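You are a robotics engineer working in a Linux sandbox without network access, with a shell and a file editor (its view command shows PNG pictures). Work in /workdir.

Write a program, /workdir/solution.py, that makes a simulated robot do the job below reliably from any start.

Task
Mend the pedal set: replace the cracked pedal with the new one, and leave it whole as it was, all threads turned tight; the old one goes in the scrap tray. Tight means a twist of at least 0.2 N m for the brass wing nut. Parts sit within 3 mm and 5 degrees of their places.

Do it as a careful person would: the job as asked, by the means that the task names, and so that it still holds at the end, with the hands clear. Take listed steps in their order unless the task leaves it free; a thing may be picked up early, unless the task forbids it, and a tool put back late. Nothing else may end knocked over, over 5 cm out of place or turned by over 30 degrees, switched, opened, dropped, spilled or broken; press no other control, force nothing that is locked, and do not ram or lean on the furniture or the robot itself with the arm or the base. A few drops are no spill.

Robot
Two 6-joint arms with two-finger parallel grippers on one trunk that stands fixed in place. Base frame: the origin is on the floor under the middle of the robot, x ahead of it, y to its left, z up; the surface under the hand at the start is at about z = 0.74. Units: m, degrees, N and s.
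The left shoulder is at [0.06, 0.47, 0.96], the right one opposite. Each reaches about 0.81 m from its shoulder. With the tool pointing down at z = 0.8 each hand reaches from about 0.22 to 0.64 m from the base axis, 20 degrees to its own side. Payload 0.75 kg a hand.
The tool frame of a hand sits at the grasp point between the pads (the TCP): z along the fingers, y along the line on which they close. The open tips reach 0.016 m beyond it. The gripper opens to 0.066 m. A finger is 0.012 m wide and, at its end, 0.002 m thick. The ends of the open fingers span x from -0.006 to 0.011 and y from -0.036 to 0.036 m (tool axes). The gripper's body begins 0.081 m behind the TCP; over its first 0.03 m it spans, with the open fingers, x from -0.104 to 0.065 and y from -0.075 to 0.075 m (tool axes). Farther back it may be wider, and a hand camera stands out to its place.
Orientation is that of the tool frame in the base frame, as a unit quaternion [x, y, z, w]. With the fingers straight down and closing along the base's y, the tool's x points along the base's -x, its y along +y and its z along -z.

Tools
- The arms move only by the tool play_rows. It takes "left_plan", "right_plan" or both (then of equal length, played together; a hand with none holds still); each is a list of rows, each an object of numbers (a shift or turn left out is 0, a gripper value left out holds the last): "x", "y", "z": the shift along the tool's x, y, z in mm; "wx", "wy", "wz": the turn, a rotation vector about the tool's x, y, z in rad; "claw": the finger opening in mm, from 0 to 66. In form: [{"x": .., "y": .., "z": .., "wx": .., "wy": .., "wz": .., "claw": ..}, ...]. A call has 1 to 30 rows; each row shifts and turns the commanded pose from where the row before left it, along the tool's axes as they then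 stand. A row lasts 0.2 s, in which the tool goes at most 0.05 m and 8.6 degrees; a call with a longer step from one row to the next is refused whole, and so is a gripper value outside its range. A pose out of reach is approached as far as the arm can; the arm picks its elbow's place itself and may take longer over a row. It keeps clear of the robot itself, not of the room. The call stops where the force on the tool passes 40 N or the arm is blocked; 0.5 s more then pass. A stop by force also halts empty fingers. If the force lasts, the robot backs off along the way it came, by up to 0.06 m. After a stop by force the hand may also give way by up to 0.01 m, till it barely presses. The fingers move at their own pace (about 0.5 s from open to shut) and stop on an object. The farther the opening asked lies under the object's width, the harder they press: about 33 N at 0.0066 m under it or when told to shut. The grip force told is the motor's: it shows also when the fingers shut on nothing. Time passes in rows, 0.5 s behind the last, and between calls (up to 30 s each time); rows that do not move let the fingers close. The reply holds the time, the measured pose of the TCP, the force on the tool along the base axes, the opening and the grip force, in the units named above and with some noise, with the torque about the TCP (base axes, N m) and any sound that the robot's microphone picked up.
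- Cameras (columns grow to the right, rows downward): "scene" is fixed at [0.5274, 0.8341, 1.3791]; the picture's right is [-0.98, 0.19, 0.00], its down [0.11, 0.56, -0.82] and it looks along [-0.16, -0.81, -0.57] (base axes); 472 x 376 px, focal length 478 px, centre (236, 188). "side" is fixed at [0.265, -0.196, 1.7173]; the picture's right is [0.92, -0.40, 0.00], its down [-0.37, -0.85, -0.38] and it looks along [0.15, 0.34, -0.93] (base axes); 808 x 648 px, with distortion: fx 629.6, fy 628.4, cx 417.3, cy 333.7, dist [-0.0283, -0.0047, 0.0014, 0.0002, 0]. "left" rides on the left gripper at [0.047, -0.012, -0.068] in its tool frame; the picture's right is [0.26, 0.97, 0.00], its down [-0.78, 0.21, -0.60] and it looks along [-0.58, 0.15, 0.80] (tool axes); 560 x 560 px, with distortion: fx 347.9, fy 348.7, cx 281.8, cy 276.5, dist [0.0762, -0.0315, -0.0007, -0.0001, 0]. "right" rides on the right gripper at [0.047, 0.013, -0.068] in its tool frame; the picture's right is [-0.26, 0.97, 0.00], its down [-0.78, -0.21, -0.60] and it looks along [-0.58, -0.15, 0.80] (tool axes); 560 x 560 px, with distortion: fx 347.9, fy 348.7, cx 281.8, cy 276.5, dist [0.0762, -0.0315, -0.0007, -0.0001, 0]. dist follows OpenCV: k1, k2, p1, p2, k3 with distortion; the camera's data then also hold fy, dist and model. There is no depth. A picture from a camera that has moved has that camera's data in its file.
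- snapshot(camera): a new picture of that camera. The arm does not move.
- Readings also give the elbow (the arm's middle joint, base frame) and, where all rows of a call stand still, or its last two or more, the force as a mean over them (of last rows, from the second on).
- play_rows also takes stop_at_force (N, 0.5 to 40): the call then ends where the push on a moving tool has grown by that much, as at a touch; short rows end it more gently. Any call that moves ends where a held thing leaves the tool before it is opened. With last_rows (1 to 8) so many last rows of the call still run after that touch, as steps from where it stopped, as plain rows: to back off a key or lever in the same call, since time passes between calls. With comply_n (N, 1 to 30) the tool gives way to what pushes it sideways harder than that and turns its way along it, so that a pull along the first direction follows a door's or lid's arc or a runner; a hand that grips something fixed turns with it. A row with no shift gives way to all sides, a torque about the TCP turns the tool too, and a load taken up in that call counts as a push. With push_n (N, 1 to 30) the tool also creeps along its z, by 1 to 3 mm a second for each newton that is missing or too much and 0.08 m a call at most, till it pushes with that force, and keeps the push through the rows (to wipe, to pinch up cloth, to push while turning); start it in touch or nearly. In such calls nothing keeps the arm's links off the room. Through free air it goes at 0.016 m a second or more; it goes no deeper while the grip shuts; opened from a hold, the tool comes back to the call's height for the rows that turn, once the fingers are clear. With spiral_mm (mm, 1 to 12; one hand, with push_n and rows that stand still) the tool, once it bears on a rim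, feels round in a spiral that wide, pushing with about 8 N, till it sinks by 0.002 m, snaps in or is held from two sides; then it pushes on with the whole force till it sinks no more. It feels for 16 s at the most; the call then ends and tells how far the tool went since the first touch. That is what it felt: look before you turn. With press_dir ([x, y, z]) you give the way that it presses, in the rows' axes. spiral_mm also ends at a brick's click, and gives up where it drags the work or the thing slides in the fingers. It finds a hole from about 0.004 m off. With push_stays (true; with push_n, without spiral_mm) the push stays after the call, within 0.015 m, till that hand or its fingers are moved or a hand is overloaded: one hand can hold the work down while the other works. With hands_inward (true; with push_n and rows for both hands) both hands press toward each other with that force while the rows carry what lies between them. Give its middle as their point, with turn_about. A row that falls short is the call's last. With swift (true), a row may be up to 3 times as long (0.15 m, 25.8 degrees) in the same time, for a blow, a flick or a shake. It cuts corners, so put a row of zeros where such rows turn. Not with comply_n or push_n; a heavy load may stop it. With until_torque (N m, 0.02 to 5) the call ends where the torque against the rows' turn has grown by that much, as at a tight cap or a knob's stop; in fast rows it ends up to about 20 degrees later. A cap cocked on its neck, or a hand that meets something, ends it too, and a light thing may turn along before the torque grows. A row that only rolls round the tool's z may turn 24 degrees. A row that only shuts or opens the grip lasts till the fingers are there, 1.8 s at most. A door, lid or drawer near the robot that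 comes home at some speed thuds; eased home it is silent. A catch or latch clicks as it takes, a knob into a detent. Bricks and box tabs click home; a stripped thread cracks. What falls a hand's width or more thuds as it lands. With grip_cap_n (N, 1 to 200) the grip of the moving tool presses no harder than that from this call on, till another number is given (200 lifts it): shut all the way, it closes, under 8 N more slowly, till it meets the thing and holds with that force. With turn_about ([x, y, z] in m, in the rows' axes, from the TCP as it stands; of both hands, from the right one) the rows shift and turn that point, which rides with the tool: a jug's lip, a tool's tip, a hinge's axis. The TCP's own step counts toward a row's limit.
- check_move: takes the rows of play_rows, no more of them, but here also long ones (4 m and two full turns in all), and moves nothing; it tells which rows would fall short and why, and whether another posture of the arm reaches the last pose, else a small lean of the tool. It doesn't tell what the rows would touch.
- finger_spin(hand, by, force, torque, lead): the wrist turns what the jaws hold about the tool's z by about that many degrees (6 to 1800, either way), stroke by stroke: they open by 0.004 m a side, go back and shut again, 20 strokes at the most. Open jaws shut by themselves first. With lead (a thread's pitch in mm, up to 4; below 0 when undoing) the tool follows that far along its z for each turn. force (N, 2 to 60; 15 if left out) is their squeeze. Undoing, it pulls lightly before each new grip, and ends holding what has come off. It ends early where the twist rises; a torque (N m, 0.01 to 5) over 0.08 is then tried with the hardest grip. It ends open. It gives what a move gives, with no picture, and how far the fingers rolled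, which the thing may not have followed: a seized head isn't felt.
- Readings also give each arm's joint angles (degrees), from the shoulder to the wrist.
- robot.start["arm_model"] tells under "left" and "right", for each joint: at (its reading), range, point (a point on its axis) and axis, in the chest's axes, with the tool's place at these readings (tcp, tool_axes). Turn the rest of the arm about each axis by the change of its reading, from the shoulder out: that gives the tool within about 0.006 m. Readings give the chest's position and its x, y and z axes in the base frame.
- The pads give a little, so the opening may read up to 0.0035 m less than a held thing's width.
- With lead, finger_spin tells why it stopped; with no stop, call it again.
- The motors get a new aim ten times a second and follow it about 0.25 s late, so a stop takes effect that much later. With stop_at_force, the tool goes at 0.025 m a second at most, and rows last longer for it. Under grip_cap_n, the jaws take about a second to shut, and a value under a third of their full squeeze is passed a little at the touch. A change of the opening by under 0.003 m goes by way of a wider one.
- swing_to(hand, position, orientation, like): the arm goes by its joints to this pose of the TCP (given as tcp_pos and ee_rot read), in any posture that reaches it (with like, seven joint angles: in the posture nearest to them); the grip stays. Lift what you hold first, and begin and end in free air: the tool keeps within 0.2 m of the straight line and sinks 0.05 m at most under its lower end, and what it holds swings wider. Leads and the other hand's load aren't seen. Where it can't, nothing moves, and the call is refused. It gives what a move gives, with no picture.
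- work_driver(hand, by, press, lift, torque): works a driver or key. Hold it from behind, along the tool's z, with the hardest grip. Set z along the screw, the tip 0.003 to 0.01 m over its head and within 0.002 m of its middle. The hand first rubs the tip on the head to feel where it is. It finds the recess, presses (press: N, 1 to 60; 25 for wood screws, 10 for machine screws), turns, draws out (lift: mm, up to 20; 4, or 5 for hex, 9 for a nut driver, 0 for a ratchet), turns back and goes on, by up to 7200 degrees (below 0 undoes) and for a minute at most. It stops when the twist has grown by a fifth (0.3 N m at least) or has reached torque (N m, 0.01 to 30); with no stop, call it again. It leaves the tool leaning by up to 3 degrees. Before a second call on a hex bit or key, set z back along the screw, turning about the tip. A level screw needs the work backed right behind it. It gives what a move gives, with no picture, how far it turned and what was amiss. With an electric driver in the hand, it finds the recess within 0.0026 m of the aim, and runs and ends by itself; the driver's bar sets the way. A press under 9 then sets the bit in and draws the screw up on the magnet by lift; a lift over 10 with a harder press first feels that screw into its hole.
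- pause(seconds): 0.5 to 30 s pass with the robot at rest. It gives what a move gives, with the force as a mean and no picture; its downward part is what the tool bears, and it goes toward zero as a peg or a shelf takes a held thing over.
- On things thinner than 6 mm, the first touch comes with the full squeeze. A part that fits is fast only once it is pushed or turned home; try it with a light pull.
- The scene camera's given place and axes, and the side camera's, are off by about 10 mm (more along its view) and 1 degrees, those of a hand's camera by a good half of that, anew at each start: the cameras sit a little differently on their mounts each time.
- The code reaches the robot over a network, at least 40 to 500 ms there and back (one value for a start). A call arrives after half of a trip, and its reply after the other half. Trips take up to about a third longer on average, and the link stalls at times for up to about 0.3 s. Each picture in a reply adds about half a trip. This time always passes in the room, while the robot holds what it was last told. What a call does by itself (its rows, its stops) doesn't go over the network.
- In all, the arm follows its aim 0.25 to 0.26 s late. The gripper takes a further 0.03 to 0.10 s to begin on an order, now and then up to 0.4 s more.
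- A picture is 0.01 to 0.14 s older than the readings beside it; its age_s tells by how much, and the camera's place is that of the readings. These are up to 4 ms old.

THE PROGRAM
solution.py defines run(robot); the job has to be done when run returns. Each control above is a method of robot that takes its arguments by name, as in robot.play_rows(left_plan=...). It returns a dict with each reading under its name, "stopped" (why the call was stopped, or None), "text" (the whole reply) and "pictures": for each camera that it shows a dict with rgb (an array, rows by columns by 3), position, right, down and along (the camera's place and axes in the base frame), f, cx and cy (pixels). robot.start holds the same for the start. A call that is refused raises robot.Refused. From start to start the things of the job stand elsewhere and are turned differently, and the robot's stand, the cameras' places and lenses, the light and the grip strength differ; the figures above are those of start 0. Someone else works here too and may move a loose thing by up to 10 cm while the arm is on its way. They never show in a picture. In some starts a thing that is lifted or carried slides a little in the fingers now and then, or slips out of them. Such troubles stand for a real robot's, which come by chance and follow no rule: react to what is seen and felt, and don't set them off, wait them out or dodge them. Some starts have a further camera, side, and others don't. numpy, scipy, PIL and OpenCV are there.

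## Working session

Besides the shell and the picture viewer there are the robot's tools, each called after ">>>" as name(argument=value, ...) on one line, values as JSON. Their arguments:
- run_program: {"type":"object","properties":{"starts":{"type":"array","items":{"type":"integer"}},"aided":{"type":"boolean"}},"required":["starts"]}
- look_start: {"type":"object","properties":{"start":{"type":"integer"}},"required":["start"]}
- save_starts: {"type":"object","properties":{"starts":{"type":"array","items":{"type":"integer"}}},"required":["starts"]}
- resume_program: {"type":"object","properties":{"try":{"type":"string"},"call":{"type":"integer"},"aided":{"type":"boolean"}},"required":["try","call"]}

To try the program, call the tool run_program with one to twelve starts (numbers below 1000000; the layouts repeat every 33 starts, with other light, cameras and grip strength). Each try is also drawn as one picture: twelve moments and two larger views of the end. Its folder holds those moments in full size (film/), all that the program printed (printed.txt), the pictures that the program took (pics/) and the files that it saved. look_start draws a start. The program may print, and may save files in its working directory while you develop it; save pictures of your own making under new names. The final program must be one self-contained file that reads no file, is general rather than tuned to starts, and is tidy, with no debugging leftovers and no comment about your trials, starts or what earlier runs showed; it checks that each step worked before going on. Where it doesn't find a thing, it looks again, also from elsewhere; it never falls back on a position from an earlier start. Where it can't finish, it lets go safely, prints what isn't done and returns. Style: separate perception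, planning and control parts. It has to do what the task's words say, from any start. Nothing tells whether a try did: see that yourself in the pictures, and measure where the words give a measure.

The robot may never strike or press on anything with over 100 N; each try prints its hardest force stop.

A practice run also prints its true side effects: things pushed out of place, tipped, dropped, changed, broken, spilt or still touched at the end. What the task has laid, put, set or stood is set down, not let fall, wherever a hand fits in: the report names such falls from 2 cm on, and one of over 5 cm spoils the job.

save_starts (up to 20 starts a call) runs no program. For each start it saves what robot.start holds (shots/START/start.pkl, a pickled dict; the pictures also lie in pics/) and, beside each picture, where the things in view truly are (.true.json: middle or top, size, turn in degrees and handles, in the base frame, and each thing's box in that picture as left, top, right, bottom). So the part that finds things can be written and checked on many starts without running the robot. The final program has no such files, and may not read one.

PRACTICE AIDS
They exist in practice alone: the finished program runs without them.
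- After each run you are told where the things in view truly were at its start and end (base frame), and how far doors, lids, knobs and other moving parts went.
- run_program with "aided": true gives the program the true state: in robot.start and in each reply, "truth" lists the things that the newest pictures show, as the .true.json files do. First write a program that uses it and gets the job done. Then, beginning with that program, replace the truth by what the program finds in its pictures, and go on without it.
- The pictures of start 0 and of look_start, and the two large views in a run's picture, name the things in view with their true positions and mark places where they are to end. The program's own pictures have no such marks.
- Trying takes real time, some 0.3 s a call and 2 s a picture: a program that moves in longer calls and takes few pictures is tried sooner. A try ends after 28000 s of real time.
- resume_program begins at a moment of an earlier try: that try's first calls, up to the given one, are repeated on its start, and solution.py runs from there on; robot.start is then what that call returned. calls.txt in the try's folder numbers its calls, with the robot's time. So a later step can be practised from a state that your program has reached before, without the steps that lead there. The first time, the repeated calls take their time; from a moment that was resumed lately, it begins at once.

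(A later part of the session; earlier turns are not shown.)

```bash
cd /workdir && cat src/d_finding.py src/e_hand_eye.py src/g_scene.py src/h_planning.py
```

```text
# ======================================================================================
# Perception: finding things on the bench and in the hand
# ======================================================================================

# The stretch of bench in front of the robot: least and greatest x and y.
ZONE = np.array([[0.255, -0.46], [0.66, 0.50]])
# How far a view's pose may be off (m, rad) with the joints' offsets known, and without.
STEADY, SHAKY = (0.0003, 0.0012), (0.006, 0.03)
HALF_TURN = level(0, 0, 0, np.pi)


def plane_grid(low, high, cell, z):
    xs, ys = (np.arange(a, b, cell) for a, b in zip(low, high))
    return np.stack(np.meshgrid(xs, ys, [z], indexing="ij"), -1)[:, :, 0]


def bench_likeness(view):
    """For each pixel: 1 where the grey-blue bench shows, -1 where a thing does, 0 if unseen."""
    log = np.log(view.image + 10)
    warmth, light = log[..., 0] - log[..., 2], log.mean(2)
    uv = view.project(plane_grid(*ZONE, 0.006, BENCH).reshape(-1, 3))
    uv = uv[(sample(view.free, uv) > 0.9) & (abs(sample(light, uv) - 4.75) < 0.8)]
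    if len(uv) < 20:
        return np.zeros_like(view.free)
    warmths, lights = sample(warmth, uv), sample(light, uv)
    bench = warmths < np.percentile(warmths, 12) + 0.06
    warmth, light = warmth - np.median(warmths[bench]), light - np.median(lights[bench])
    likeness = np.minimum.reduce([(0.15 - warmth) / 0.05, (0.42 - light) / 0.08,
                                  (light + 1.0) / 0.15])
    return (np.clip(likeness, -1, 1) * view.free).astype(np.float32)


def seen_from_above(view, image, grid):
    ahead = apply(inv(view.pose), grid)[..., 2] > 0.03
    return sample(image, view.project(grid)) * ahead


def fill_hulls(mask, hulls, value=1):
    """Fill the convex hull of each set of (row, column) places."""
    for points in hulls:
        hull = cv2.convexHull(np.round(points[:, ::-1] * 16).astype(np.int32))
        cv2.fillConvexPoly(mask, hull, value, cv2.LINE_8, 4)
    return mask


def silhouette_matches(view, likeness, shape, guess, radius, yaws, count):
    """Poses near the guess in which the shape covers things and has bench all round it."""
    corners = shape.corners
    extent = np.linalg.norm(corners[..., :2], axis=2).max()
    cell = float(np.clip(extent / 50, 0.001, 0.003))
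    height = guess[2, 3] + corners[..., 2].max() * 0.45
    half = int((extent + corners[..., 2].max()) / cell) + 6
    steps = np.ceil(np.broadcast_to(radius, 2) / cell).astype(int)
    low = guess[:2, 3] - (steps + half) * cell
    grid = plane_grid(low, guess[:2, 3] + (steps + half + 0.5) * cell, cell, height)
    picture, eye = seen_from_above(view, likeness, grid).astype(np.float32), view.pose[:3, 3]
    scores = []
    for yaw in yaws:
        points = apply(level(*guess[:3, 3], yaw), corners) - eye
        points = eye[:2] + points[..., :2] * (height - eye[2]) / np.minimum(points[..., 2:], -0.01)
        inside = fill_hulls(np.zeros((2 * half + 1,) * 2, np.uint8),
                            (points - guess[:2, 3]) / cell + half)
        ring = cv2.dilate(inside, np.ones((9, 9), np.uint8)) - inside
        kernel = (ring / max(ring.sum(), 1) - inside / max(inside.sum(), 1)) / 2
        scores.append(cv2.matchTemplate(picture, kernel.astype(np.float32), cv2.TM_CCORR))
    scores = np.array(scores)
    offsets = (np.moveaxis(np.indices(scores.shape[1:]), 0, -1) - steps) * cell
    scores -= 0.03 * np.linalg.norm(offsets / radius, axis=2)
    matches = []
    for _ in range(count):
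        k, i, j = np.unravel_index(scores.argmax(), scores.shape)
        if scores[k, i, j] < 0.15:
            break
        matches.append(level(*(guess[:2, 3] + offsets[i, j]), guess[2, 3], yaws[k]))
        near = np.linalg.norm(offsets - offsets[i, j], axis=2) < extent / 2
        scores[(abs(wrap(yaws - yaws[k])) < rad(35))[:, None, None] & near] = -1
    return matches


def track(views, shape, guess, reaches=(12, 8, 5, 3, 2), jitter=STEADY, leeway=0.01):
    """The pose of an upright thing that is within a few millimetres of the guess."""
    def standing(x):
        return guess @ level(x[0], x[1], 0, x[2])

    fit = refine(views, shape, lambda x, view: inv(view.pose) @ standing(x), np.zeros(3),
                 [leeway, leeway, leeway * 20], reaches, jitter=jitter)
    return standing(fit.x), fit


def agreement(view, likeness, shape, placing):
    """How well the shape covers things and has bench round it, and how much of it is in sight."""
    corners = apply(placing, shape.corners)
    corners = corners[corners[..., 2].min(1) > 0.02]
    border = 140
    hulls = np.clip(view.pixels(corners)[..., ::-1], -2000, 2000) + border
    likeness = np.pad(likeness, border)
    inside = fill_hulls(np.zeros(likeness.shape, np.uint8), hulls)
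    width = int(np.clip(0.008 * view.focal[0] / norm(placing[:3, 3]), 4, 20))
    ring = cv2.dilate(inside, np.ones((2 * width + 1,) * 2, np.uint8)) - inside
    inside, ring = likeness[inside > 0], likeness[ring > 0]
    known = np.count_nonzero(inside)
    score = ring.sum() / max(np.count_nonzero(ring), 1) - inside.sum() / max(known, 1)
    return score / 2, known / max(len(inside), 1)


class Sighting(NamedTuple):
    pose: np.ndarray      # the thing's frame in the base frame
    placing: np.ndarray   # the same in camera axes
    whole: float          # how much of it is in sight


def find(view, kind, guess=None, radius=0.13, turn=np.pi, jitter=STEADY):
    """Where a thing stands on the bench, near the guess if there is one, or None."""
    if guess is None:
        guess, radius = level(*ZONE.mean(0), BENCH, 0), (ZONE[1] - ZONE[0]) / 2
    likeness = bench_likeness(view)
    turn = min(turn, kind.period / 2)
    yaws = yaw_of(guess) + np.arange(-turn, turn, rad(4))
    poses = silhouette_matches(view, likeness, kind.shape, guess, radius, yaws, 4)
    best, found = 0.0, None
    for pose in poses:
        yaws = yaw_of(pose) + rad(np.arange(-6, 6.1, 1.5))
        for pose in silhouette_matches(view, likeness, kind.shape, pose, 0.025, yaws, 1):
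            pose, fit = track([view], kind.shape, pose, jitter=jitter)
            score, whole = agreement(view, likeness, kind.shape, fit.placings[0])
            merit = score + 0.5 * fit.share + 0.2 * whole
            if DEBUG > 1: print('   cand %.2f whole %.2f share %.2f n %d' % (score, whole, fit.share, fit.count), pose[:2, 3] * 1e3, '%.0f' % np.degrees(yaw_of(pose)))
            if score > 0.55 and fit.share > 0.6 and fit.count >= 35 and merit > best:
                best, found = merit, Sighting(pose, fit.placings[0], whole)
    return found


def right_way_round(views, housing):
    """The housing's pose, or that turned by half, whichever has the pedals where they show."""
    maps = [bench_likeness(view) for view in views]
    return max((housing, housing @ HALF_TURN), key=lambda pose: sum(
        agreement(view, likeness, HOUSING.shape, inv(view.pose) @ pose)[0]
        for view, likeness in zip(views, maps)))


def tarnished_slot(views, housing):
    """The slot whose pedal has lost its shine: that is the cracked one."""
    def shine(slot):
        pad = [[slot + np.sign(slot) * 0.012, y, PEDAL_SEAT + 0.0064] for y in (-0.12, -0.135)]
        values = [0.0]
        for view in views:
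            uv = view.project(apply(housing, pad))
            eye = apply(inv(housing), view.pose[:3, 3])
            if sample(view.free, uv).min() > 0.9 and not HOUSING.shape.hidden(np.array(pad), eye).any():
                values.append(sample(view.image[..., 0], uv).mean())
        return max(values) or np.inf

    return min(SLOTS, key=shine)


def find_held(view, kind, expected):
    """The frame of a held thing in tool axes, and the fit; it may have slid between the pads."""
    def fit_from(x, z, pitch):
        return refine([view], kind.shape, lambda v, view: inv(view.mount) @ twist(v) @ expected,
                      np.array([x, 0, z, 0, pitch, 0]), [0.004, 0.0004, 0.004, 0.015, 0.1, 0.015],
                      (8, 5, 3, 2, 2), jitter=(1e-6, 1e-6))

    fit = fit_from(0, 0, 0)
    return twist(fit.x) @ expected, fit


class BenchMap:
    """Which cells of the zone are known to hold nothing but the things of the job."""

    CELL = 0.004

    def __init__(self):
        self.grid = plane_grid(*ZONE, self.CELL, BENCH)
        self.bare = np.zeros(self.grid.shape[:2], bool)

    def footprint(self, things):
        mask = np.zeros(self.bare.shape, np.uint8)
        for shape, pose in things:
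            fill_hulls(mask, (apply(pose, shape.corners)[..., :2] - ZONE[0]) / self.CELL)
        return mask

    def note(self, view):
        self.bare |= seen_from_above(view, bench_likeness(view), self.grid) > 0.5

    def claim(self, shape, pose):
        """Take it that there is bench under a thing and closely round it."""
        self.bare |= cv2.dilate(self.footprint([(shape, pose)]), np.ones((11, 11), np.uint8)) > 0

    def distance_from(self, things):
        return cv2.distanceTransform(1 - self.footprint(things), cv2.DIST_L2, 5) * self.CELL

    def room(self, things, edge=True):
        """How far each cell is from the things, from all else, and from the zone's edge."""
        _, labels, stats, _ = cv2.connectedComponentsWithStats((~self.bare).astype(np.uint8))
        stain = stats[:, cv2.CC_STAT_AREA] * self.CELL ** 2 < 0.0005
        free = (self.bare | stain[labels]) & (self.footprint(things) == 0)
        free = np.pad(free, 1, constant_values=not edge).astype(np.uint8)
        return cv2.distanceTransform(free, cv2.DIST_L2, 5)[1:-1, 1:-1] * self.CELL


# ======================================================================================
# Perception: finding the cameras on the hands, and the joints' true zero
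# ======================================================================================


def find_mount(hand, views, width):
    """Where the hand's camera truly sits (camera to tool), from the open fingers' outline."""
    meant, shape = camera_mount(hand), finger_shape(width)
    for view in views:
        view.clear()
    points, _, normal, _ = shape.outline(views[0], inv(meant))
    steps = np.arange(-0.02, 0.0201, 0.001)
    moves = np.stack(np.meshgrid(steps, steps, steps[::2]), -1).reshape(-1, 3)
    uv = views[0].pixels(apply(inv(meant), points)[None] - moves[:, None])
    bright = np.mean([np.log(view.image.max(2) + 8) for view in views], 0)
    bright = cv2.GaussianBlur(bright, (0, 0), 2.5)
    inside = sample(views[0].free, uv)
    step = np.clip(sample(bright, uv + 5 * normal) - sample(bright, uv - 5 * normal), -0.3, 0.6)
    score = (step * inside).sum(1) / np.maximum(inside.sum(1), 60)

    def mount(x):
        return meant @ twist(x)

    fit = refine(views, shape, lambda x, view: inv(mount(x)),
                 np.r_[moves[score.argmax()], 0, 0, 0], [0.007] * 3 + [0.007] * 3,
                 mean=np.zeros(6), jitter=(1e-6, 1e-6))
    return mount(fit.x), fit


def hide_fingers(view, mount, width):
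    for side in (-1, 1):
        _, far, near = finger_edges(width, side)
        t = np.linspace(0, 1, 12)[:, None]
        far = view.pixels(apply(inv(mount), far[0] + 1.1 * t * (far[1] - far[0])))
        near = view.pixels(apply(inv(mount), near[0] + 1.5 * t * (near[1] - near[0])))
        border = [[2500 * side, near[-1, 1]], [2500 * side, 3000], [far[-1, 0], 3000]]
        view.hide(np.vstack([far[::-1], near, border]))


# How far each joint may be from its reading; the first one only turns the arm's whole world.
OFFSET_SPREAD = rad([0.01, 0.4, 0.5, 1.5, 1.5, 2.5])


def find_offsets(chain, mount, views, kind, guess):
    """The joints' offsets from their readings, from views of one thing on the bench, or None."""
    def standing(x):
        return level(x[6], x[7], BENCH, x[8])

    def place(x, view):
        return inv(chain.forward(view.joints + x[:6]) @ mount) @ standing(x)

    def misfit(x):
        return np.concatenate([x[:6] / OFFSET_SPREAD]
                              + [untwist(inv(seen.placing) @ place(x, view))
                                 / np.repeat([0.002, 0.012], 3) for view, seen in sightings])

    sightings = [(view, find(view, kind, guess, 0.06, rad(16), SHAKY)) for view in views]
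    sightings = [(view, seen) for view, seen in sightings if seen]
    if len(sightings) < 4:
        return None
    mean = np.r_[np.zeros(6), guess[:2, 3], yaw_of(guess)]
    start = least_squares(misfit, mean, loss="soft_l1", x_scale=0.01).x
    fit = refine(views, kind.shape, place, start, np.r_[OFFSET_SPREAD, 1, 1, 1],
                 (10, 7, 5, 3, 2), mean=mean)
    if DEBUG: print('  offsets', len(sightings), np.degrees(start[:6]), np.degrees(fit.x[:6]), np.degrees(fit.spread[:6]), np.array(fit.shares))
    return (fit.x[:6], standing(fit.x)) if min(fit.shares) > 0.6 else None


# ======================================================================================
# Perception: what is known of the scene
# ======================================================================================

KINDS = {"housing": HOUSING, "tray": TRAY, "cover": COVER, "bar": BAR, "left nut": NUT,
         "right nut": NUT, "old pedal": PEDAL, "new pedal": PEDAL}


class Scene:
    """Where the things lie, and which parts are in the housing."""

    def __init__(self):
        self.bench = BenchMap()
        self.poses = {}
        self.seated = {"left nut", "right nut", "cover", "bar", "old pedal"}
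        self.slot = SLOTS[-1]

    def seat(self, name):
        """The place of a part in the housing's frame."""
        if KINDS[name] is PEDAL:
            return shift(self.slot, 0, PEDAL_SEAT)
        return {"left nut": shift(-STUD_X, PIVOT_Y, COVER_TOP),
                "right nut": shift(STUD_X, PIVOT_Y, COVER_TOP),
                "cover": shift(0, 0, RIM_TOP), "bar": shift(0, PIVOT_Y, BAR_SEAT)}[name]

    def place(self, name):
        return self.poses["housing"] @ self.seat(name)

    def pose(self, name):
        return self.place(name) if name in self.seated else self.poses[name]

    def kind(self, name):
        if name != "housing":
            return KINDS[name]
        empty = None if self.seated & {"old pedal", "new pedal"} else self.slot
        return replace(HOUSING, shape=housing_shape("cover" in self.seated, "bar" in self.seated,
                                                    empty))

    def things(self, *but):
        return [(self.kind(name).shape, pose) for name, pose in self.poses.items()
                if name not in but]


# ======================================================================================
# Planning: viewpoints, grips, places and routes
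# ======================================================================================

HOVER = 0.055
CLEAR_HEIGHT = BENCH + HANDLE_TOP + 0.02
EASY_REACH = 0.47


def hand_points(width):
    """Points on the fingers, the camera and the gripper's body, in tool axes."""
    fingers = [(x, side * (width / 2 + out), z) for side in (-1, 1)
               for z, out, ends in ((FINGER_TIP, 0.001, (-0.005, 0.008)),
                                    (0.0, 0.009, (-0.009, 0.011)),
                                    (-0.03, 0.022, (-0.02, 0.018)),
                                    (-0.06, 0.035, (-0.03, 0.025))) for x in ends]
    camera = list(product((0.03, 0.07), (-0.035, 0.0, 0.035), [-0.055]))
    body = list(product(np.linspace(-0.104, 0.065, 6), np.linspace(-0.075, 0.075, 5), [-0.081]))
    return np.array(fingers + camera + body)


def gap_to(points, things):
    """The least distance from the points to the solids of the things."""
    least = np.inf
    for shape, pose in things:
        low, high = np.array(shape.solids).transpose(1, 0, 2)
        p = apply(inv(pose), points)[:, None]
        outside = np.maximum(np.maximum(low - p, p - high), 0)
        least = min(least, np.linalg.norm(outside, axis=2).min())
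    return least


def overhang(T):
    """How far the hand reaches over the back of the zone, where an instruction card leans."""
    points = apply(T, hand_points(OPEN))
    return max(0.0, (points[:, 0] - 0.62 - 0.36 * (points[:, 2] - BENCH)).max())


def viewpoints(arm, target, distances, pitches, leans):
    """Tool poses in free air from which the camera has the target above the fingertips."""
    for yaw, distance, pitch, lean in product(range(-180, 180, 20), distances, pitches, leans):
        R = downward([0, 0, 0], rad(yaw), rad(pitch))[:3, :3] @ rotation([rad(lean), 0, 0])
        T = frame(R, target - R @ apply(arm.mount, distance * unit([0, -0.2, 1])))
        if (arm.chain.stretch(T) < -0.012 and T[0, 3] > 0.2 and not overhang(T)
                and apply(T, hand_points(OPEN))[:, 2].min() > CLEAR_HEIGHT):
            yield T


def overviews(arm, points, distance):
    """Viewpoints that show the points well, the best first, each from another side."""
    def cost(T):
        uv = arm.lens.pixels(apply(inv(T @ arm.mount), points))
        sight = points.mean(0) - apply(T, arm.mount[:3, 3])
        turn = norm(rotvec(T[:3, :3].T @ now[:3, :3]))
        return (-4 * sample(arm.lens.free, uv).mean() + unit(sight)[2] + 2 * norm(sight)
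                + 0.15 * turn)

    now, given = arm.pose, []
    choices = viewpoints(arm, points.mean(0), (distance, 1.25 * distance), (-12, 0, 12, 24, 34),
                         (-15, 0, 15))
    for T in sorted(choices, key=cost):
        if all(abs(wrap(yaw_of(T) - yaw)) > rad(50) for yaw in given) and arm.margin(T) > 0.01:
            given.append(yaw_of(T))
            yield T


def calibration_views(arm, target, count=6):
    """The viewpoints that tell most about the joints' offsets, in a handy order."""
    def knowledge(T):
        _, J = arm.chain.forward(arm.solve(T), True)
        turn = J[3:]
        move = J[:3] + np.cross(turn.T, target - T[:3, 3]).T
        J = np.c_[np.r_[move, turn], np.eye(6)[:, [0, 1, 5]]] / np.repeat([0.0006, 0.003], 3)[:, None]
        return J.T @ J

    choices = list(viewpoints(arm, target, (0.24, 0.3), (0, 14, 26), (-16, 0, 16)))
    choices = [T for T in choices[::max(1, len(choices) // 90)] if arm.margin(T) > 0.012]
    gains = [knowledge(T) for T in choices]
    known, picked = np.diag(np.r_[OFFSET_SPREAD, 1, 1, 1] ** -2.0), []
    while gains and len(picked) < count:
        k = int(np.argmax([np.linalg.slogdet(known + gain)[1] for gain in gains]))
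        known = known + gains.pop(k)
        picked.append(choices.pop(k))
    picked.sort(key=lambda T: arm.solve(T)[5])
    return picked if arm.joints[5] < 0 else picked[::-1]


def grips(kind, pitches=(0,), leans=(0,), alongs=(0.0,), flip_cost=0.0):
    """Ways to hold a thing, each with its cost: the tool's pose in the thing's frame."""
    pads = shift(z=FINGER_TIP - 0.004)
    lowest = apply(kind.grip, hand_points(kind.opening))[:, 2].min()
    for flip, pitch, lean, along in product((0, 1), pitches, leans, alongs):
        turn = rotation([0, 0, flip * np.pi]) @ rotation([0, rad(pitch), 0])
        grip = kind.grip @ shift(along) @ pads @ frame(turn @ rotation([rad(lean), 0, 0])) @ inv(pads)
        sunk = lowest - apply(grip, hand_points(kind.opening))[:, 2].min()
        yield (flip * flip_cost + (abs(pitch) + 3 * abs(lean)) / 15 + abs(along) / 0.05,
               raised(grip, max(0.0, sunk - 0.0005)))


def grip_works(arm, kind, T, things):
    return (max(arm.chain.stretch(T), arm.chain.stretch(raised(T, HOVER))) < -0.005
            and gap_to(apply(T, hand_points(kind.opening)), things) > 0.003
            and arm.margin(T) > 0.005)


def choose_grip(arm, kind, choices, stations):
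    """The cheapest grip that works at each station (a pose, the things round it), with its cost."""
    best = (np.inf, None)
    for cost, grip in sorted(choices, key=lambda choice: choice[0]):
        if cost < best[0] and all(grip_works(arm, kind, pose @ grip, things)
                                  for pose, things in stations):
            rolls = np.array([arm.solve(pose @ grip)[5] for pose, _ in stations])
            cost += (0.3 * abs(np.diff(rolls)).sum() + 0.05 * abs(rolls[0] - arm.joints[5])
                     + 60 * max(overhang(pose @ grip) for pose, _ in stations))
            best = min(best, (cost, grip), key=lambda choice: choice[0])
    return best


def places(bench, arm, kind, things, source, yaws):
    """Poses on the bench with room for a thing and in easy reach, the best first."""
    room, found = bench.room(things), []
    half = int(np.linalg.norm(kind.shape.corners[..., :2], axis=2).max() / bench.CELL) + 2
    for yaw in yaws:
        turned = level(0, 0, 0, yaw)
        mask = fill_hulls(np.zeros((2 * half + 1,) * 2, np.uint8),
                          apply(turned, kind.shape.corners)[..., :2] / bench.CELL + half)
        gap = cv2.erode(room, mask, borderValue=0)[::2, ::2]
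        spots, gap = bench.grid[::2, ::2][gap > 0.011], gap[gap > 0.011]
        reach = np.linalg.norm((spots + apply(turned, kind.grip[:3, 3]) - arm.chain.shoulder)[:, :2],
                               axis=1)
        cost = (3 * np.maximum(reach - EASY_REACH, 0) + 8 * np.maximum(0.025 - gap, 0)
                + np.linalg.norm(spots[:, :2] - source[:2, 3], axis=1)
                + 0.02 * abs(wrap(yaw - yaw_of(source))))
        found += [(c, *spot, yaw) for c, spot in zip(cost, spots)]
    found = np.array(sorted(found)).reshape(-1, 5)[:, 1:]
    while len(found):
        yield level(*found[0])
        found = found[abs(found - found[0]).max(1) > 0.01]


def routes(start, goal):
    """Ways to slide a thing over the bench, as lists of poses close together."""
    move, turn = (goal - start)[:2, 3], wrap(yaw_of(goal) - yaw_of(start))
    t = np.linspace(0, 1, int(max(norm(move) / 0.02, abs(turn) / rad(4))) + 3)
    paces = (t, np.sin(t * np.pi / 2), 1 - np.cos(t * np.pi / 2))
    for k, (x, y, yaw) in enumerate(product(paces, repeat=3)):
        yield [level(*(start[:2, 3] + move * [a, b]), BENCH, yaw_of(start) + turn * c)
               for a, b, c in zip(x, y, yaw)]


def tightness(bench, room, shape, route):
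    """The least room that a thing has along a route, less that which it lacks at its ends."""
    gaps = [room[bench.footprint([(shape, pose)]) > 0].min(initial=1.0) for pose in route]
    return float(np.mean(np.maximum(0.025 - np.array(gaps), 0) ** 2)), min(gaps)


def best_route(bench, shape, start, goal, things):
    """The route with most room, and the least gap along it."""
    room = bench.room(things, edge=False)
    route = min(routes(start, goal), key=lambda route: tightness(bench, room, shape, route)[0])
    return route, tightness(bench, room, shape, route)[1]


def work_pose(tray):
    """Where the housing is in easy reach of both hands, with room for a pedal beside the tray."""
    tray_edge = apply(tray, TRAY.shape.corners)[..., 1].max()
    return level(0.355, float(np.clip(tray_edge + 0.225, 0.025, 0.095)), BENCH, -np.pi / 2)


def plan_slide(bench, arms, pose, things):
    """Hand, grip and route that slide a far pedal nearer to the right shoulder, or None."""
    def distance(T):
        return norm((apply(T, PEDAL.grip[:3, 3]) - arms["right"].chain.shoulder)[:2])

    room, plans = bench.room(things, edge=False), []
    least = min(0.012, tightness(bench, room, PEDAL.shape, [pose])[1])
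    steps = np.arange(-0.12, 0.121, 0.02)
    goals = [shift(x, y) @ pose @ level(0, 0, 0, rad(turn))
             for x, y, turn in product(steps, steps, (0, -20, 20))]
    goals = [(max(distance(T), 0.53) + 0.1 * norm(untwist(inv(pose) @ T) * [1, 1, 0, 0, 0, 0.2]), T)
             for T in goals if distance(T) < distance(pose) - 0.015]
    goals = [(cost, next(routes(pose, T))) for cost, T in sorted(goals, key=lambda goal: goal[0])]
    goals = [goal for goal in goals if tightness(bench, room, PEDAL.shape, goal[1])[1] >= least]
    choices = sorted(grips(PEDAL, range(-40, 41, 10), (0, -12, 12), (-0.085, -0.065, 0, 0.025, 0.05)),
                     key=lambda choice: choice[0])
    for hand, arm in arms.items():
        usable = (choice for choice in choices if grip_works(arm, PEDAL, pose @ choice[1], things))
        for grip_cost, grip in islice(usable, 12):
            for cost, route in goals:
                if (all(grip_works(arm, PEDAL, T @ grip, things) for T in route[::-3])
                        and abs(arm.solve(route[-1] @ grip) - arm.solve(pose @ grip))[5] < 2):
                    plans.append((cost + 0.004 * grip_cost, hand, grip, route))
                    break
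    return min(plans, key=lambda plan: plan[0])[1:] if plans else None
```

```bash
cd /workdir && cat src/m_arm.py src/n_skills.py src/p_threads.py
```

```text
# ======================================================================================
# Control: one arm
# ======================================================================================

ROW_KEYS = ("x", "y", "z", "wx", "wy", "wz")


class Stuck(Exception):
    """The job cannot go on."""


class Arm:
    """Knows where its tool truly is, and allows for the sag and friction of its soft joints."""

    def __init__(self, robot, hand):
        self.robot, self.hand = robot, hand
        chest = frame(np.array(robot.start["chest axes"]).T, robot.start["chest position"])
        self.chain = Chain(robot.start["arm_model"][hand], chest)
        self.offsets = np.zeros(6)
        self.mount = camera_mount(hand)
        self.slack = np.zeros(6)
        self.picture_shifts = []
        self.lens = None
        self.take(robot.start)

    def take(self, reply):
        def told(name):
            return reply[f"{self.hand}_{name}"]

        self.read = frame(Rotation.from_quat(told("ee_rot")).as_matrix(), told("tcp_pos"))
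        self.joints = self.chain.inverse(self.read, rad(told("joint angles"))[Chain.JOINTS])
        self.width = told("gripper_width")
        self.force, self.torque = np.array(told("force")), np.array(told("wrist_torque"))
        self.stopped = reply.get("stopped")

    @property
    def pose(self):
        return self.chain.forward(self.joints + self.offsets)

    def play(self, rows, **options):
        self.take(self.robot.play_rows(**{self.hand + "_plan": rows}, **options))

    def claw(self, width, **options):
        self.play([{"claw": 1000 * width}], **options)

    def look(self):
        view = View(self.robot.snapshot(camera=self.hand)["pictures"][self.hand])
        told = view.pose @ inv(camera_mount(self.hand))
        self.picture_shifts.append(told[:3, 3] - self.read[:3, 3])
        told[:3, 3] -= np.median(self.picture_shifts, 0)
        view.joints = self.chain.inverse(told, self.joints)
        view.width = self.width
        return self.settle(view)

    def settle(self, view):
        """Give the view the camera's pose as best known, and leave the fingers out of it."""
        view.tool = self.chain.forward(view.joints + self.offsets)
        view.mount, view.pose = self.mount, view.tool @ self.mount
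        view.clear()
        hide_fingers(view, self.mount, view.width)
        return view

    def solve(self, T):
        """The joint readings at which the tool truly is at T."""
        seed = self.joints + self.offsets
        turned = self.chain.forward(seed)
        z = T[:3, 2]
        lean = rotation(np.cross(turned[:3, 2], z) / max(0.5, np.sqrt((1 + turned[:3, 2] @ z) / 2)))
        q = self.chain.inverse(frame(lean @ turned[:3, :3], T[:3, 3]), seed)
        q = self.chain.inverse(T, self.chain.roll_to(q, T)) - self.offsets
        q[5] = wrap(q[5])
        return q

    def margin(self, T):
        """How far the pose is from being out of reach; 0.01 m counts as much as 5 degrees."""
        if self.chain.stretch(T) > 0:
            return -self.chain.stretch(T)
        q = self.solve(T)
        room = np.minimum(q - self.chain.limits[:, 0], self.chain.limits[:, 1] - q).min()
        return min(-self.chain.stretch(T), room * 0.01 / rad(5))

    def path(self, T, step, joints=None):
        """Joint readings along the straight way to T; the last joint turns evenly."""
        joints = self.joints if joints is None else joints
        q, way = joints + self.offsets, []
        start, T = self.chain.forward(q), self.chain.within_reach(T)
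        goal = self.solve(T)
        swing = np.arccos(np.clip(start[:3, 2] @ T[:3, 2], -1, 1))
        roll = goal[5] - joints[5]
        turn = np.hypot(abs(roll) + abs(goal[0] - joints[0]), swing)
        count = int(max(norm(T[:3, 3] - start[:3, 3]) / step, turn / rad(6.5))) + 1
        for t in np.arange(1, count) / count:
            now = self.chain.forward(q)
            z = unit(start[:3, 2] + t * (T[:3, 2] - start[:3, 2]))
            there = frame(rotation(np.cross(now[:3, 2], z)) @ now[:3, :3],
                          start[:3, 3] + t * (T[:3, 3] - start[:3, 3]))
            q = self.chain.inverse(self.chain.within_reach(there), q)
            q[5] = joints[5] + self.offsets[5] + t * roll
            way.append(q - self.offsets)
        return way + [goal]

    def lag(self, q):
        """How far the joints' aims lie from their readings at rest: middle and half range."""
        arm = norm((apply(self.chain.forward(q), [0, 0, -0.15]) - self.chain.shoulder)[:2])
        return (rad([0, -2.3 * arm, -0.55, 0, 0, 0]),
                rad([0.27, 1.5 * arm, 0.43, 0.18, 0.13, 0.4]))

    def follow(self, way, lead=1.0, **options):
        """Play a list of joint readings; `lead` is the share of the friction's play taken up."""
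        while way and not self.play_part(way[:24], lead, options):
            way = way[24:]

    def play_part(self, way, lead, options):
        q, before, slack = self.joints, self.joints, self.slack.copy()
        sag, band = self.lag(q)
        aim, rows = self.chain.forward(q + sag + slack), []
        for goal in way:
            sag, band = self.lag(goal)
            push = np.clip((goal - q) / rad(0.12), -1, 1)
            slack = np.clip(slack + lead * (push * band - abs(push) * slack), -band, band)
            q, last, aim = goal, aim, self.chain.forward(goal + sag + slack)
            move = untwist(inv(last) @ aim)
            parts = int(max(norm(move[:3]) / 0.049, norm(move[3:]) / rad(8.4))) + 1
            for k in range(parts):
                part = untwist(inv(blend(last, aim, k / parts)) @ blend(last, aim, (k + 1) / parts))
                rows.append(dict(zip(ROW_KEYS, map(float, np.r_[1000 * part[:3], part[3:]]))))
        for k in range(0, len(rows), 30):
            self.play(rows[k:k + 30], **options)
            if self.stopped:
                self.slack[:] = 0
                return True
        seen = np.clip(slack + q - self.joints, -band, band)
        moved = self.joints - before
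        sure = 0.7 * np.clip((abs(moved) - rad(0.15)) / rad(0.3), 0, 1)
        self.slack = seen + sure * (np.where(slack * moved > 0, np.sign(moved) * band, seen) - seen)
        return False

    def miss(self, T):
        error = untwist(inv(self.pose) @ T)
        return max(norm(error[:3]), 0.06 * norm(error[3:]))

    def go(self, T, within=None, step=0.03, **options):
        """Go straight to T, and with `within` correct until the tool is that near."""
        self.follow(self.path(T, step), **options)
        for _ in range(4 if within else 0):
            if self.stopped or self.miss(T) < within:
                break
            self.follow(self.path(T, step), lead=0.7, **options)

    def go_by(self, poses, step=0.03, **options):
        way = [self.joints]
        for T in poses:
            way += self.path(T, step, way[-1])
        self.follow(way[1:], **options)

    def travel(self, T, height=CLEAR_HEIGHT + FINGER_TIP, step=0.04):
        """Go to T; where it is not straight above or below, no lower than `height` on the way."""
        now = self.pose
        if norm((T - now)[:2, 3]) < 0.012 and norm(rotvec(now[:3, :3].T @ T[:3, :3])) < rad(6):
            return self.go(T, step=step)
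        first = [raised(now, height - now[2, 3])] if now[2, 3] < height - 0.003 else []
        last = [raised(T, height - T[2, 3])] if T[2, 3] < height - 0.003 else []
        self.go_by(first + last + [T], step)

    def roll(self, angle, **options):
        """Turn the last joint alone, about the tool's z."""
        count = int(abs(angle) / rad(22)) + 1
        self.play([{"wz": angle / count}] * count, **options)
        self.slack[5] = self.lag(self.joints)[1][5] * np.sign(angle) * self.chain.roll_sense


# ======================================================================================
# Control: looking, taking and laying down
# ======================================================================================

CARRY_HEIGHT = BENCH + STUD_TOP + 0.012


class Retry(Exception):
    """A step went wrong in a way that a new look and a new try may mend."""


class Hands:
    """Both arms, and what they can do with any of the things."""

    def __init__(self, robot):
        self.scene = Scene()
        self.arms = {hand: Arm(robot, hand) for hand in ("left", "right")}
        self.calibrated = set()
        for hand, arm in self.arms.items():
            view = View(robot.start["pictures"][hand])
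            view.joints, view.width = arm.joints, arm.width
            arm.mount = find_mount(hand, [view], arm.width)[0]
            arm.lens = arm.settle(view)

    def park(self, arm):
        T = downward([0.3, arm.chain.shoulder[1], 1.0])
        if norm((T - arm.pose)[:3, 3]) > 0.03:
            arm.travel(T, BENCH + 0.19)

    def use(self, hand):
        """The arm, with the other one out of its way."""
        self.park(self.arms["left" if hand == "right" else "right"])
        return self.arms[hand]

    def look(self, arm, T=None):
        if T is not None:
            arm.travel(T)
        view = arm.look()
        if arm.hand in self.calibrated:
            self.scene.bench.note(view)
        return view

    def seek(self, arm, name):
        """Find a thing on the bench: where it was, or else anywhere in the zone."""
        kind, guess = self.scene.kind(name), self.scene.poses.get(name)
        jitter = STEADY if arm.hand in self.calibrated else SHAKY
        turn = rad(80) if guess is not None and name in ("housing", "cover") else np.pi
        if guess is None and (seen := find(arm.lens, kind, jitter=SHAKY)):
            guess = seen.pose
        patch = np.array(list(product((-0.13, 0.13), (-0.13, 0.0, 0.13), [0.0])))
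        stations = sorted((np.array([0.45, y, BENCH]) for y in (-0.26, -0.03, 0.2)),
                          key=lambda p: abs(p[1] - (arm.chain.shoulder[1] / 2 if guess is None
                                                    else guess[1, 3])))
        aimed = guess is not None
        for _ in range(7):
            if not aimed and not stations:
                break
            points = (apply(guess, kind.shape.corners).reshape(-1, 3) if aimed
                      else stations.pop(0) + patch)
            distance = 0.17 if kind is NUT and aimed else 0.29
            seen = None
            for T in islice(overviews(arm, points, distance), 2):
                seen = find(self.look(arm, T), kind, guess, 0.13 if aimed else 0.25, turn, jitter)
                if seen:
                    break
            if DEBUG: print(' seek', name, aimed, seen and (seen.pose[:2, 3] * 1e3, '%.1f' % np.degrees(yaw_of(seen.pose)), '%.2f' % seen.whole))
            if seen and (seen.whole > 0.85 or aimed and norm((seen.pose - guess)[:2, 3]) < 0.02):
                self.scene.poses[name] = seen.pose
                self.scene.bench.claim(kind.shape, seen.pose)
                return seen.pose
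            aimed, guess = seen is not None, seen.pose if seen else guess
        raise Stuck(f"the {name} is not to be found")

    def calibrate(self, arm, name):
        """Learn the camera's mount and the joints' offsets from views all round a thing."""
        kind = self.scene.kind(name)
        for _ in range(3):
            guess = self.seek(arm, name)
            views = [self.look(arm, T) for T in calibration_views(arm, apply(guess, [0, 0, 0.04]))]
            if len(views) < 4:
                break
            arm.mount = find_mount(arm.hand, views, arm.width)[0]
            result = find_offsets(arm.chain, arm.mount, [arm.settle(v) for v in views], kind, guess)
            if result:
                arm.offsets, self.scene.poses[name] = result
                self.calibrated.add(arm.hand)
                for view in views:
                    self.scene.bench.note(arm.settle(view))
                return views
        raise Stuck(f"the {arm.hand} hand's camera gives no steady view of the {name}")

    def recheck(self, arm, name):
        """Look from close by whether a thing is where it was, and note its exact place."""
        name = "housing" if name in self.scene.seated else name
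        kind, guess, view = self.scene.kind(name), self.scene.poses[name], self.look(arm)
        if name == "housing":
            pose, fit = track([view], kind.shape, guess, (20, 12, 8, 5, 3, 2))
            if DEBUG: print('  track share %.2f n %d' % (fit.share, fit.count), fit.x * 1e3, fit.spread * 1e3)
            pose = pose if fit.share > 0.6 and fit.count > 30 else None
        else:
            seen = find(view, kind, guess, 0.02, rad(12))
            pose = seen.pose if seen else None
            if DEBUG and seen: print('  recheck', name, untwist(inv(guess) @ pose)[[0, 1, 5]] * 1e3)
        if pose is None:
            self.seek(arm, name)
            raise Retry(f"the {name} was not where it had been")
        self.scene.poses[name] = pose

    def reach_round(self, arm, name, grip):
        """Bring the open fingers round a thing."""
        arm.travel(raised(self.scene.pose(name) @ grip, HOVER))
        arm.claw(KINDS[name].opening)
        self.recheck(arm, name)
        T = self.scene.pose(name) @ grip
        arm.go(raised(T, 0.022), within=0.0012)
        arm.go(T, within=0.001, step=0.006)
        if DEBUG: print('  reach', name, untwist(inv(T) @ arm.pose) * 1e3)

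    def grasp(self, arm, name, grip):
        """Shut the fingers on a thing; gives its frame in tool axes."""
        self.reach_round(arm, name, grip)
        arm.claw(0)
        if DEBUG: print('  width', arm.width)
        if abs(arm.width - KINDS[name].width) > 0.003:
            self.let_go(arm, name)
            raise Retry(f"the fingers did not get the {name}")
        held = inv(arm.pose) @ self.scene.pose(name)
        wanted = inv(grip)
        return shift(held[0, 3] - wanted[0, 3], 0, held[2, 3] - wanted[2, 3]) @ wanted

    def let_go(self, arm, name):
        arm.claw(KINDS[name].opening)
        arm.go(raised(arm.pose, HOVER), step=0.02)

    def lift(self, arm, name, held):
        """Lift what is held straight up, until it is above all else."""
        now = arm.pose
        arm.go(raised(now, CARRY_HEIGHT - (now @ held)[2, 3]), step=0.01)
        self.scene.poses.pop(name, None)
        self.scene.seated.discard(name)
        return self.in_hand(arm, name, held)

    def in_hand(self, arm, name, held):
        """The frame of the held thing in tool axes as it is now."""
        kind = KINDS[name]
        if abs(arm.width - kind.width) > 0.003:
            raise Stuck(f"the {name} slipped out")
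        now, fit = find_held(self.look(arm), kind, held)
        if DEBUG: print('  held', name, 'share %.2f n %d' % (fit.share, fit.count), fit.x * 1e3, fit.spread * 1e3)
        return now

    def carry(self, arm, held, pose):
        """Bring the held thing to a pose, high enough on the way."""
        arm.travel(pose @ inv(held), CARRY_HEIGHT + (pose @ inv(held))[2, 3] - pose[2, 3], 0.025)

    def lay(self, arm, name, held, pose):
        self.carry(arm, held, raised(pose, 0.03))
        T = pose @ inv(self.in_hand(arm, name, held))
        arm.go(raised(T, 0.008), within=0.0015, step=0.01)
        arm.go(raised(T, -0.0005), step=0.003)
        if DEBUG: print('  lay', name, untwist(inv(T) @ arm.pose) * 1e3, arm.force)
        self.scene.poses[name] = pose
        self.let_go(arm, name)

    def slide(self, arm, name, grip, route):
        """Slide a thing over the bench along a route that begins where it lies."""
        start = route[0]
        held = self.grasp(arm, name, grip)
        off = inv(start) @ self.scene.poses[name]
        arm.go_by([pose @ blend(off, np.eye(4), k / len(route)) @ inv(held)
                   for k, pose in enumerate(route[1:], 2)], step=0.01)
        if DEBUG: print('  slid', name, untwist(inv(route[-1] @ inv(held)) @ arm.pose) * 1e3, arm.force, arm.width)
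        there = arm.pose @ held
        self.scene.poses[name] = level(*there[:2, 3], BENCH, yaw_of(there))
        self.let_go(arm, name)


# ======================================================================================
# Control: the wing nuts
# ======================================================================================

PITCH = 0.001


def nut_grip(arm, pose, sense):
    """The grip on a nut that leaves the wrist room for half a turn; sense 1 screws on."""
    return min((NUT.grip, NUT.grip @ HALF_TURN), key=lambda grip: abs(
        arm.solve(pose @ grip)[5] + sense * arm.chain.roll_sense * np.pi / 2))


def unscrew(hands, arm, name):
    """Turn a nut off its stud by half turns; gives its frame in tool axes."""
    grip = nut_grip(arm, hands.scene.pose(name), -1)
    hands.reach_round(arm, name, grip)
    start = hands.scene.pose(name) @ grip
    for stroke in range(1, 25):
        arm.claw(0)
        if abs(arm.width - NUT.width) > 0.003:
            hands.let_go(arm, name)
            raise Retry(f"the fingers did not get the {name}")
        before = arm.pose
        arm.roll(-np.pi)
        start[:2, 3] = (before + arm.pose)[:2, 3] / 2
        if DEBUG > 1: print('   stroke', stroke, arm.width, apply(inv(hands.scene.pose(name)), [before[:3, 3], arm.pose[:3, 3]]).ravel() * 1e3)
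        if stroke >= 15 and stroke % 3 == 0:
            low = arm.pose
            arm.go(raised(low, 0.008), step=0.004)
            if DEBUG: print('  pull', stroke, (arm.pose - low)[:3, 3] * 1e3, arm.force)
            if arm.pose[2, 3] - low[2, 3] > 0.005:
                return inv(NUT.grip)
            arm.go(low, step=0.004)
        arm.claw(NUT.opening)
        arm.roll(np.pi)
        T = raised(start, min(stroke, 14) * PITCH / 2)
        if arm.miss(T) > 0.0012:
            arm.go(T, within=0.001)
    hands.let_go(arm, name)
    raise Retry(f"the {name} does not come off")
```

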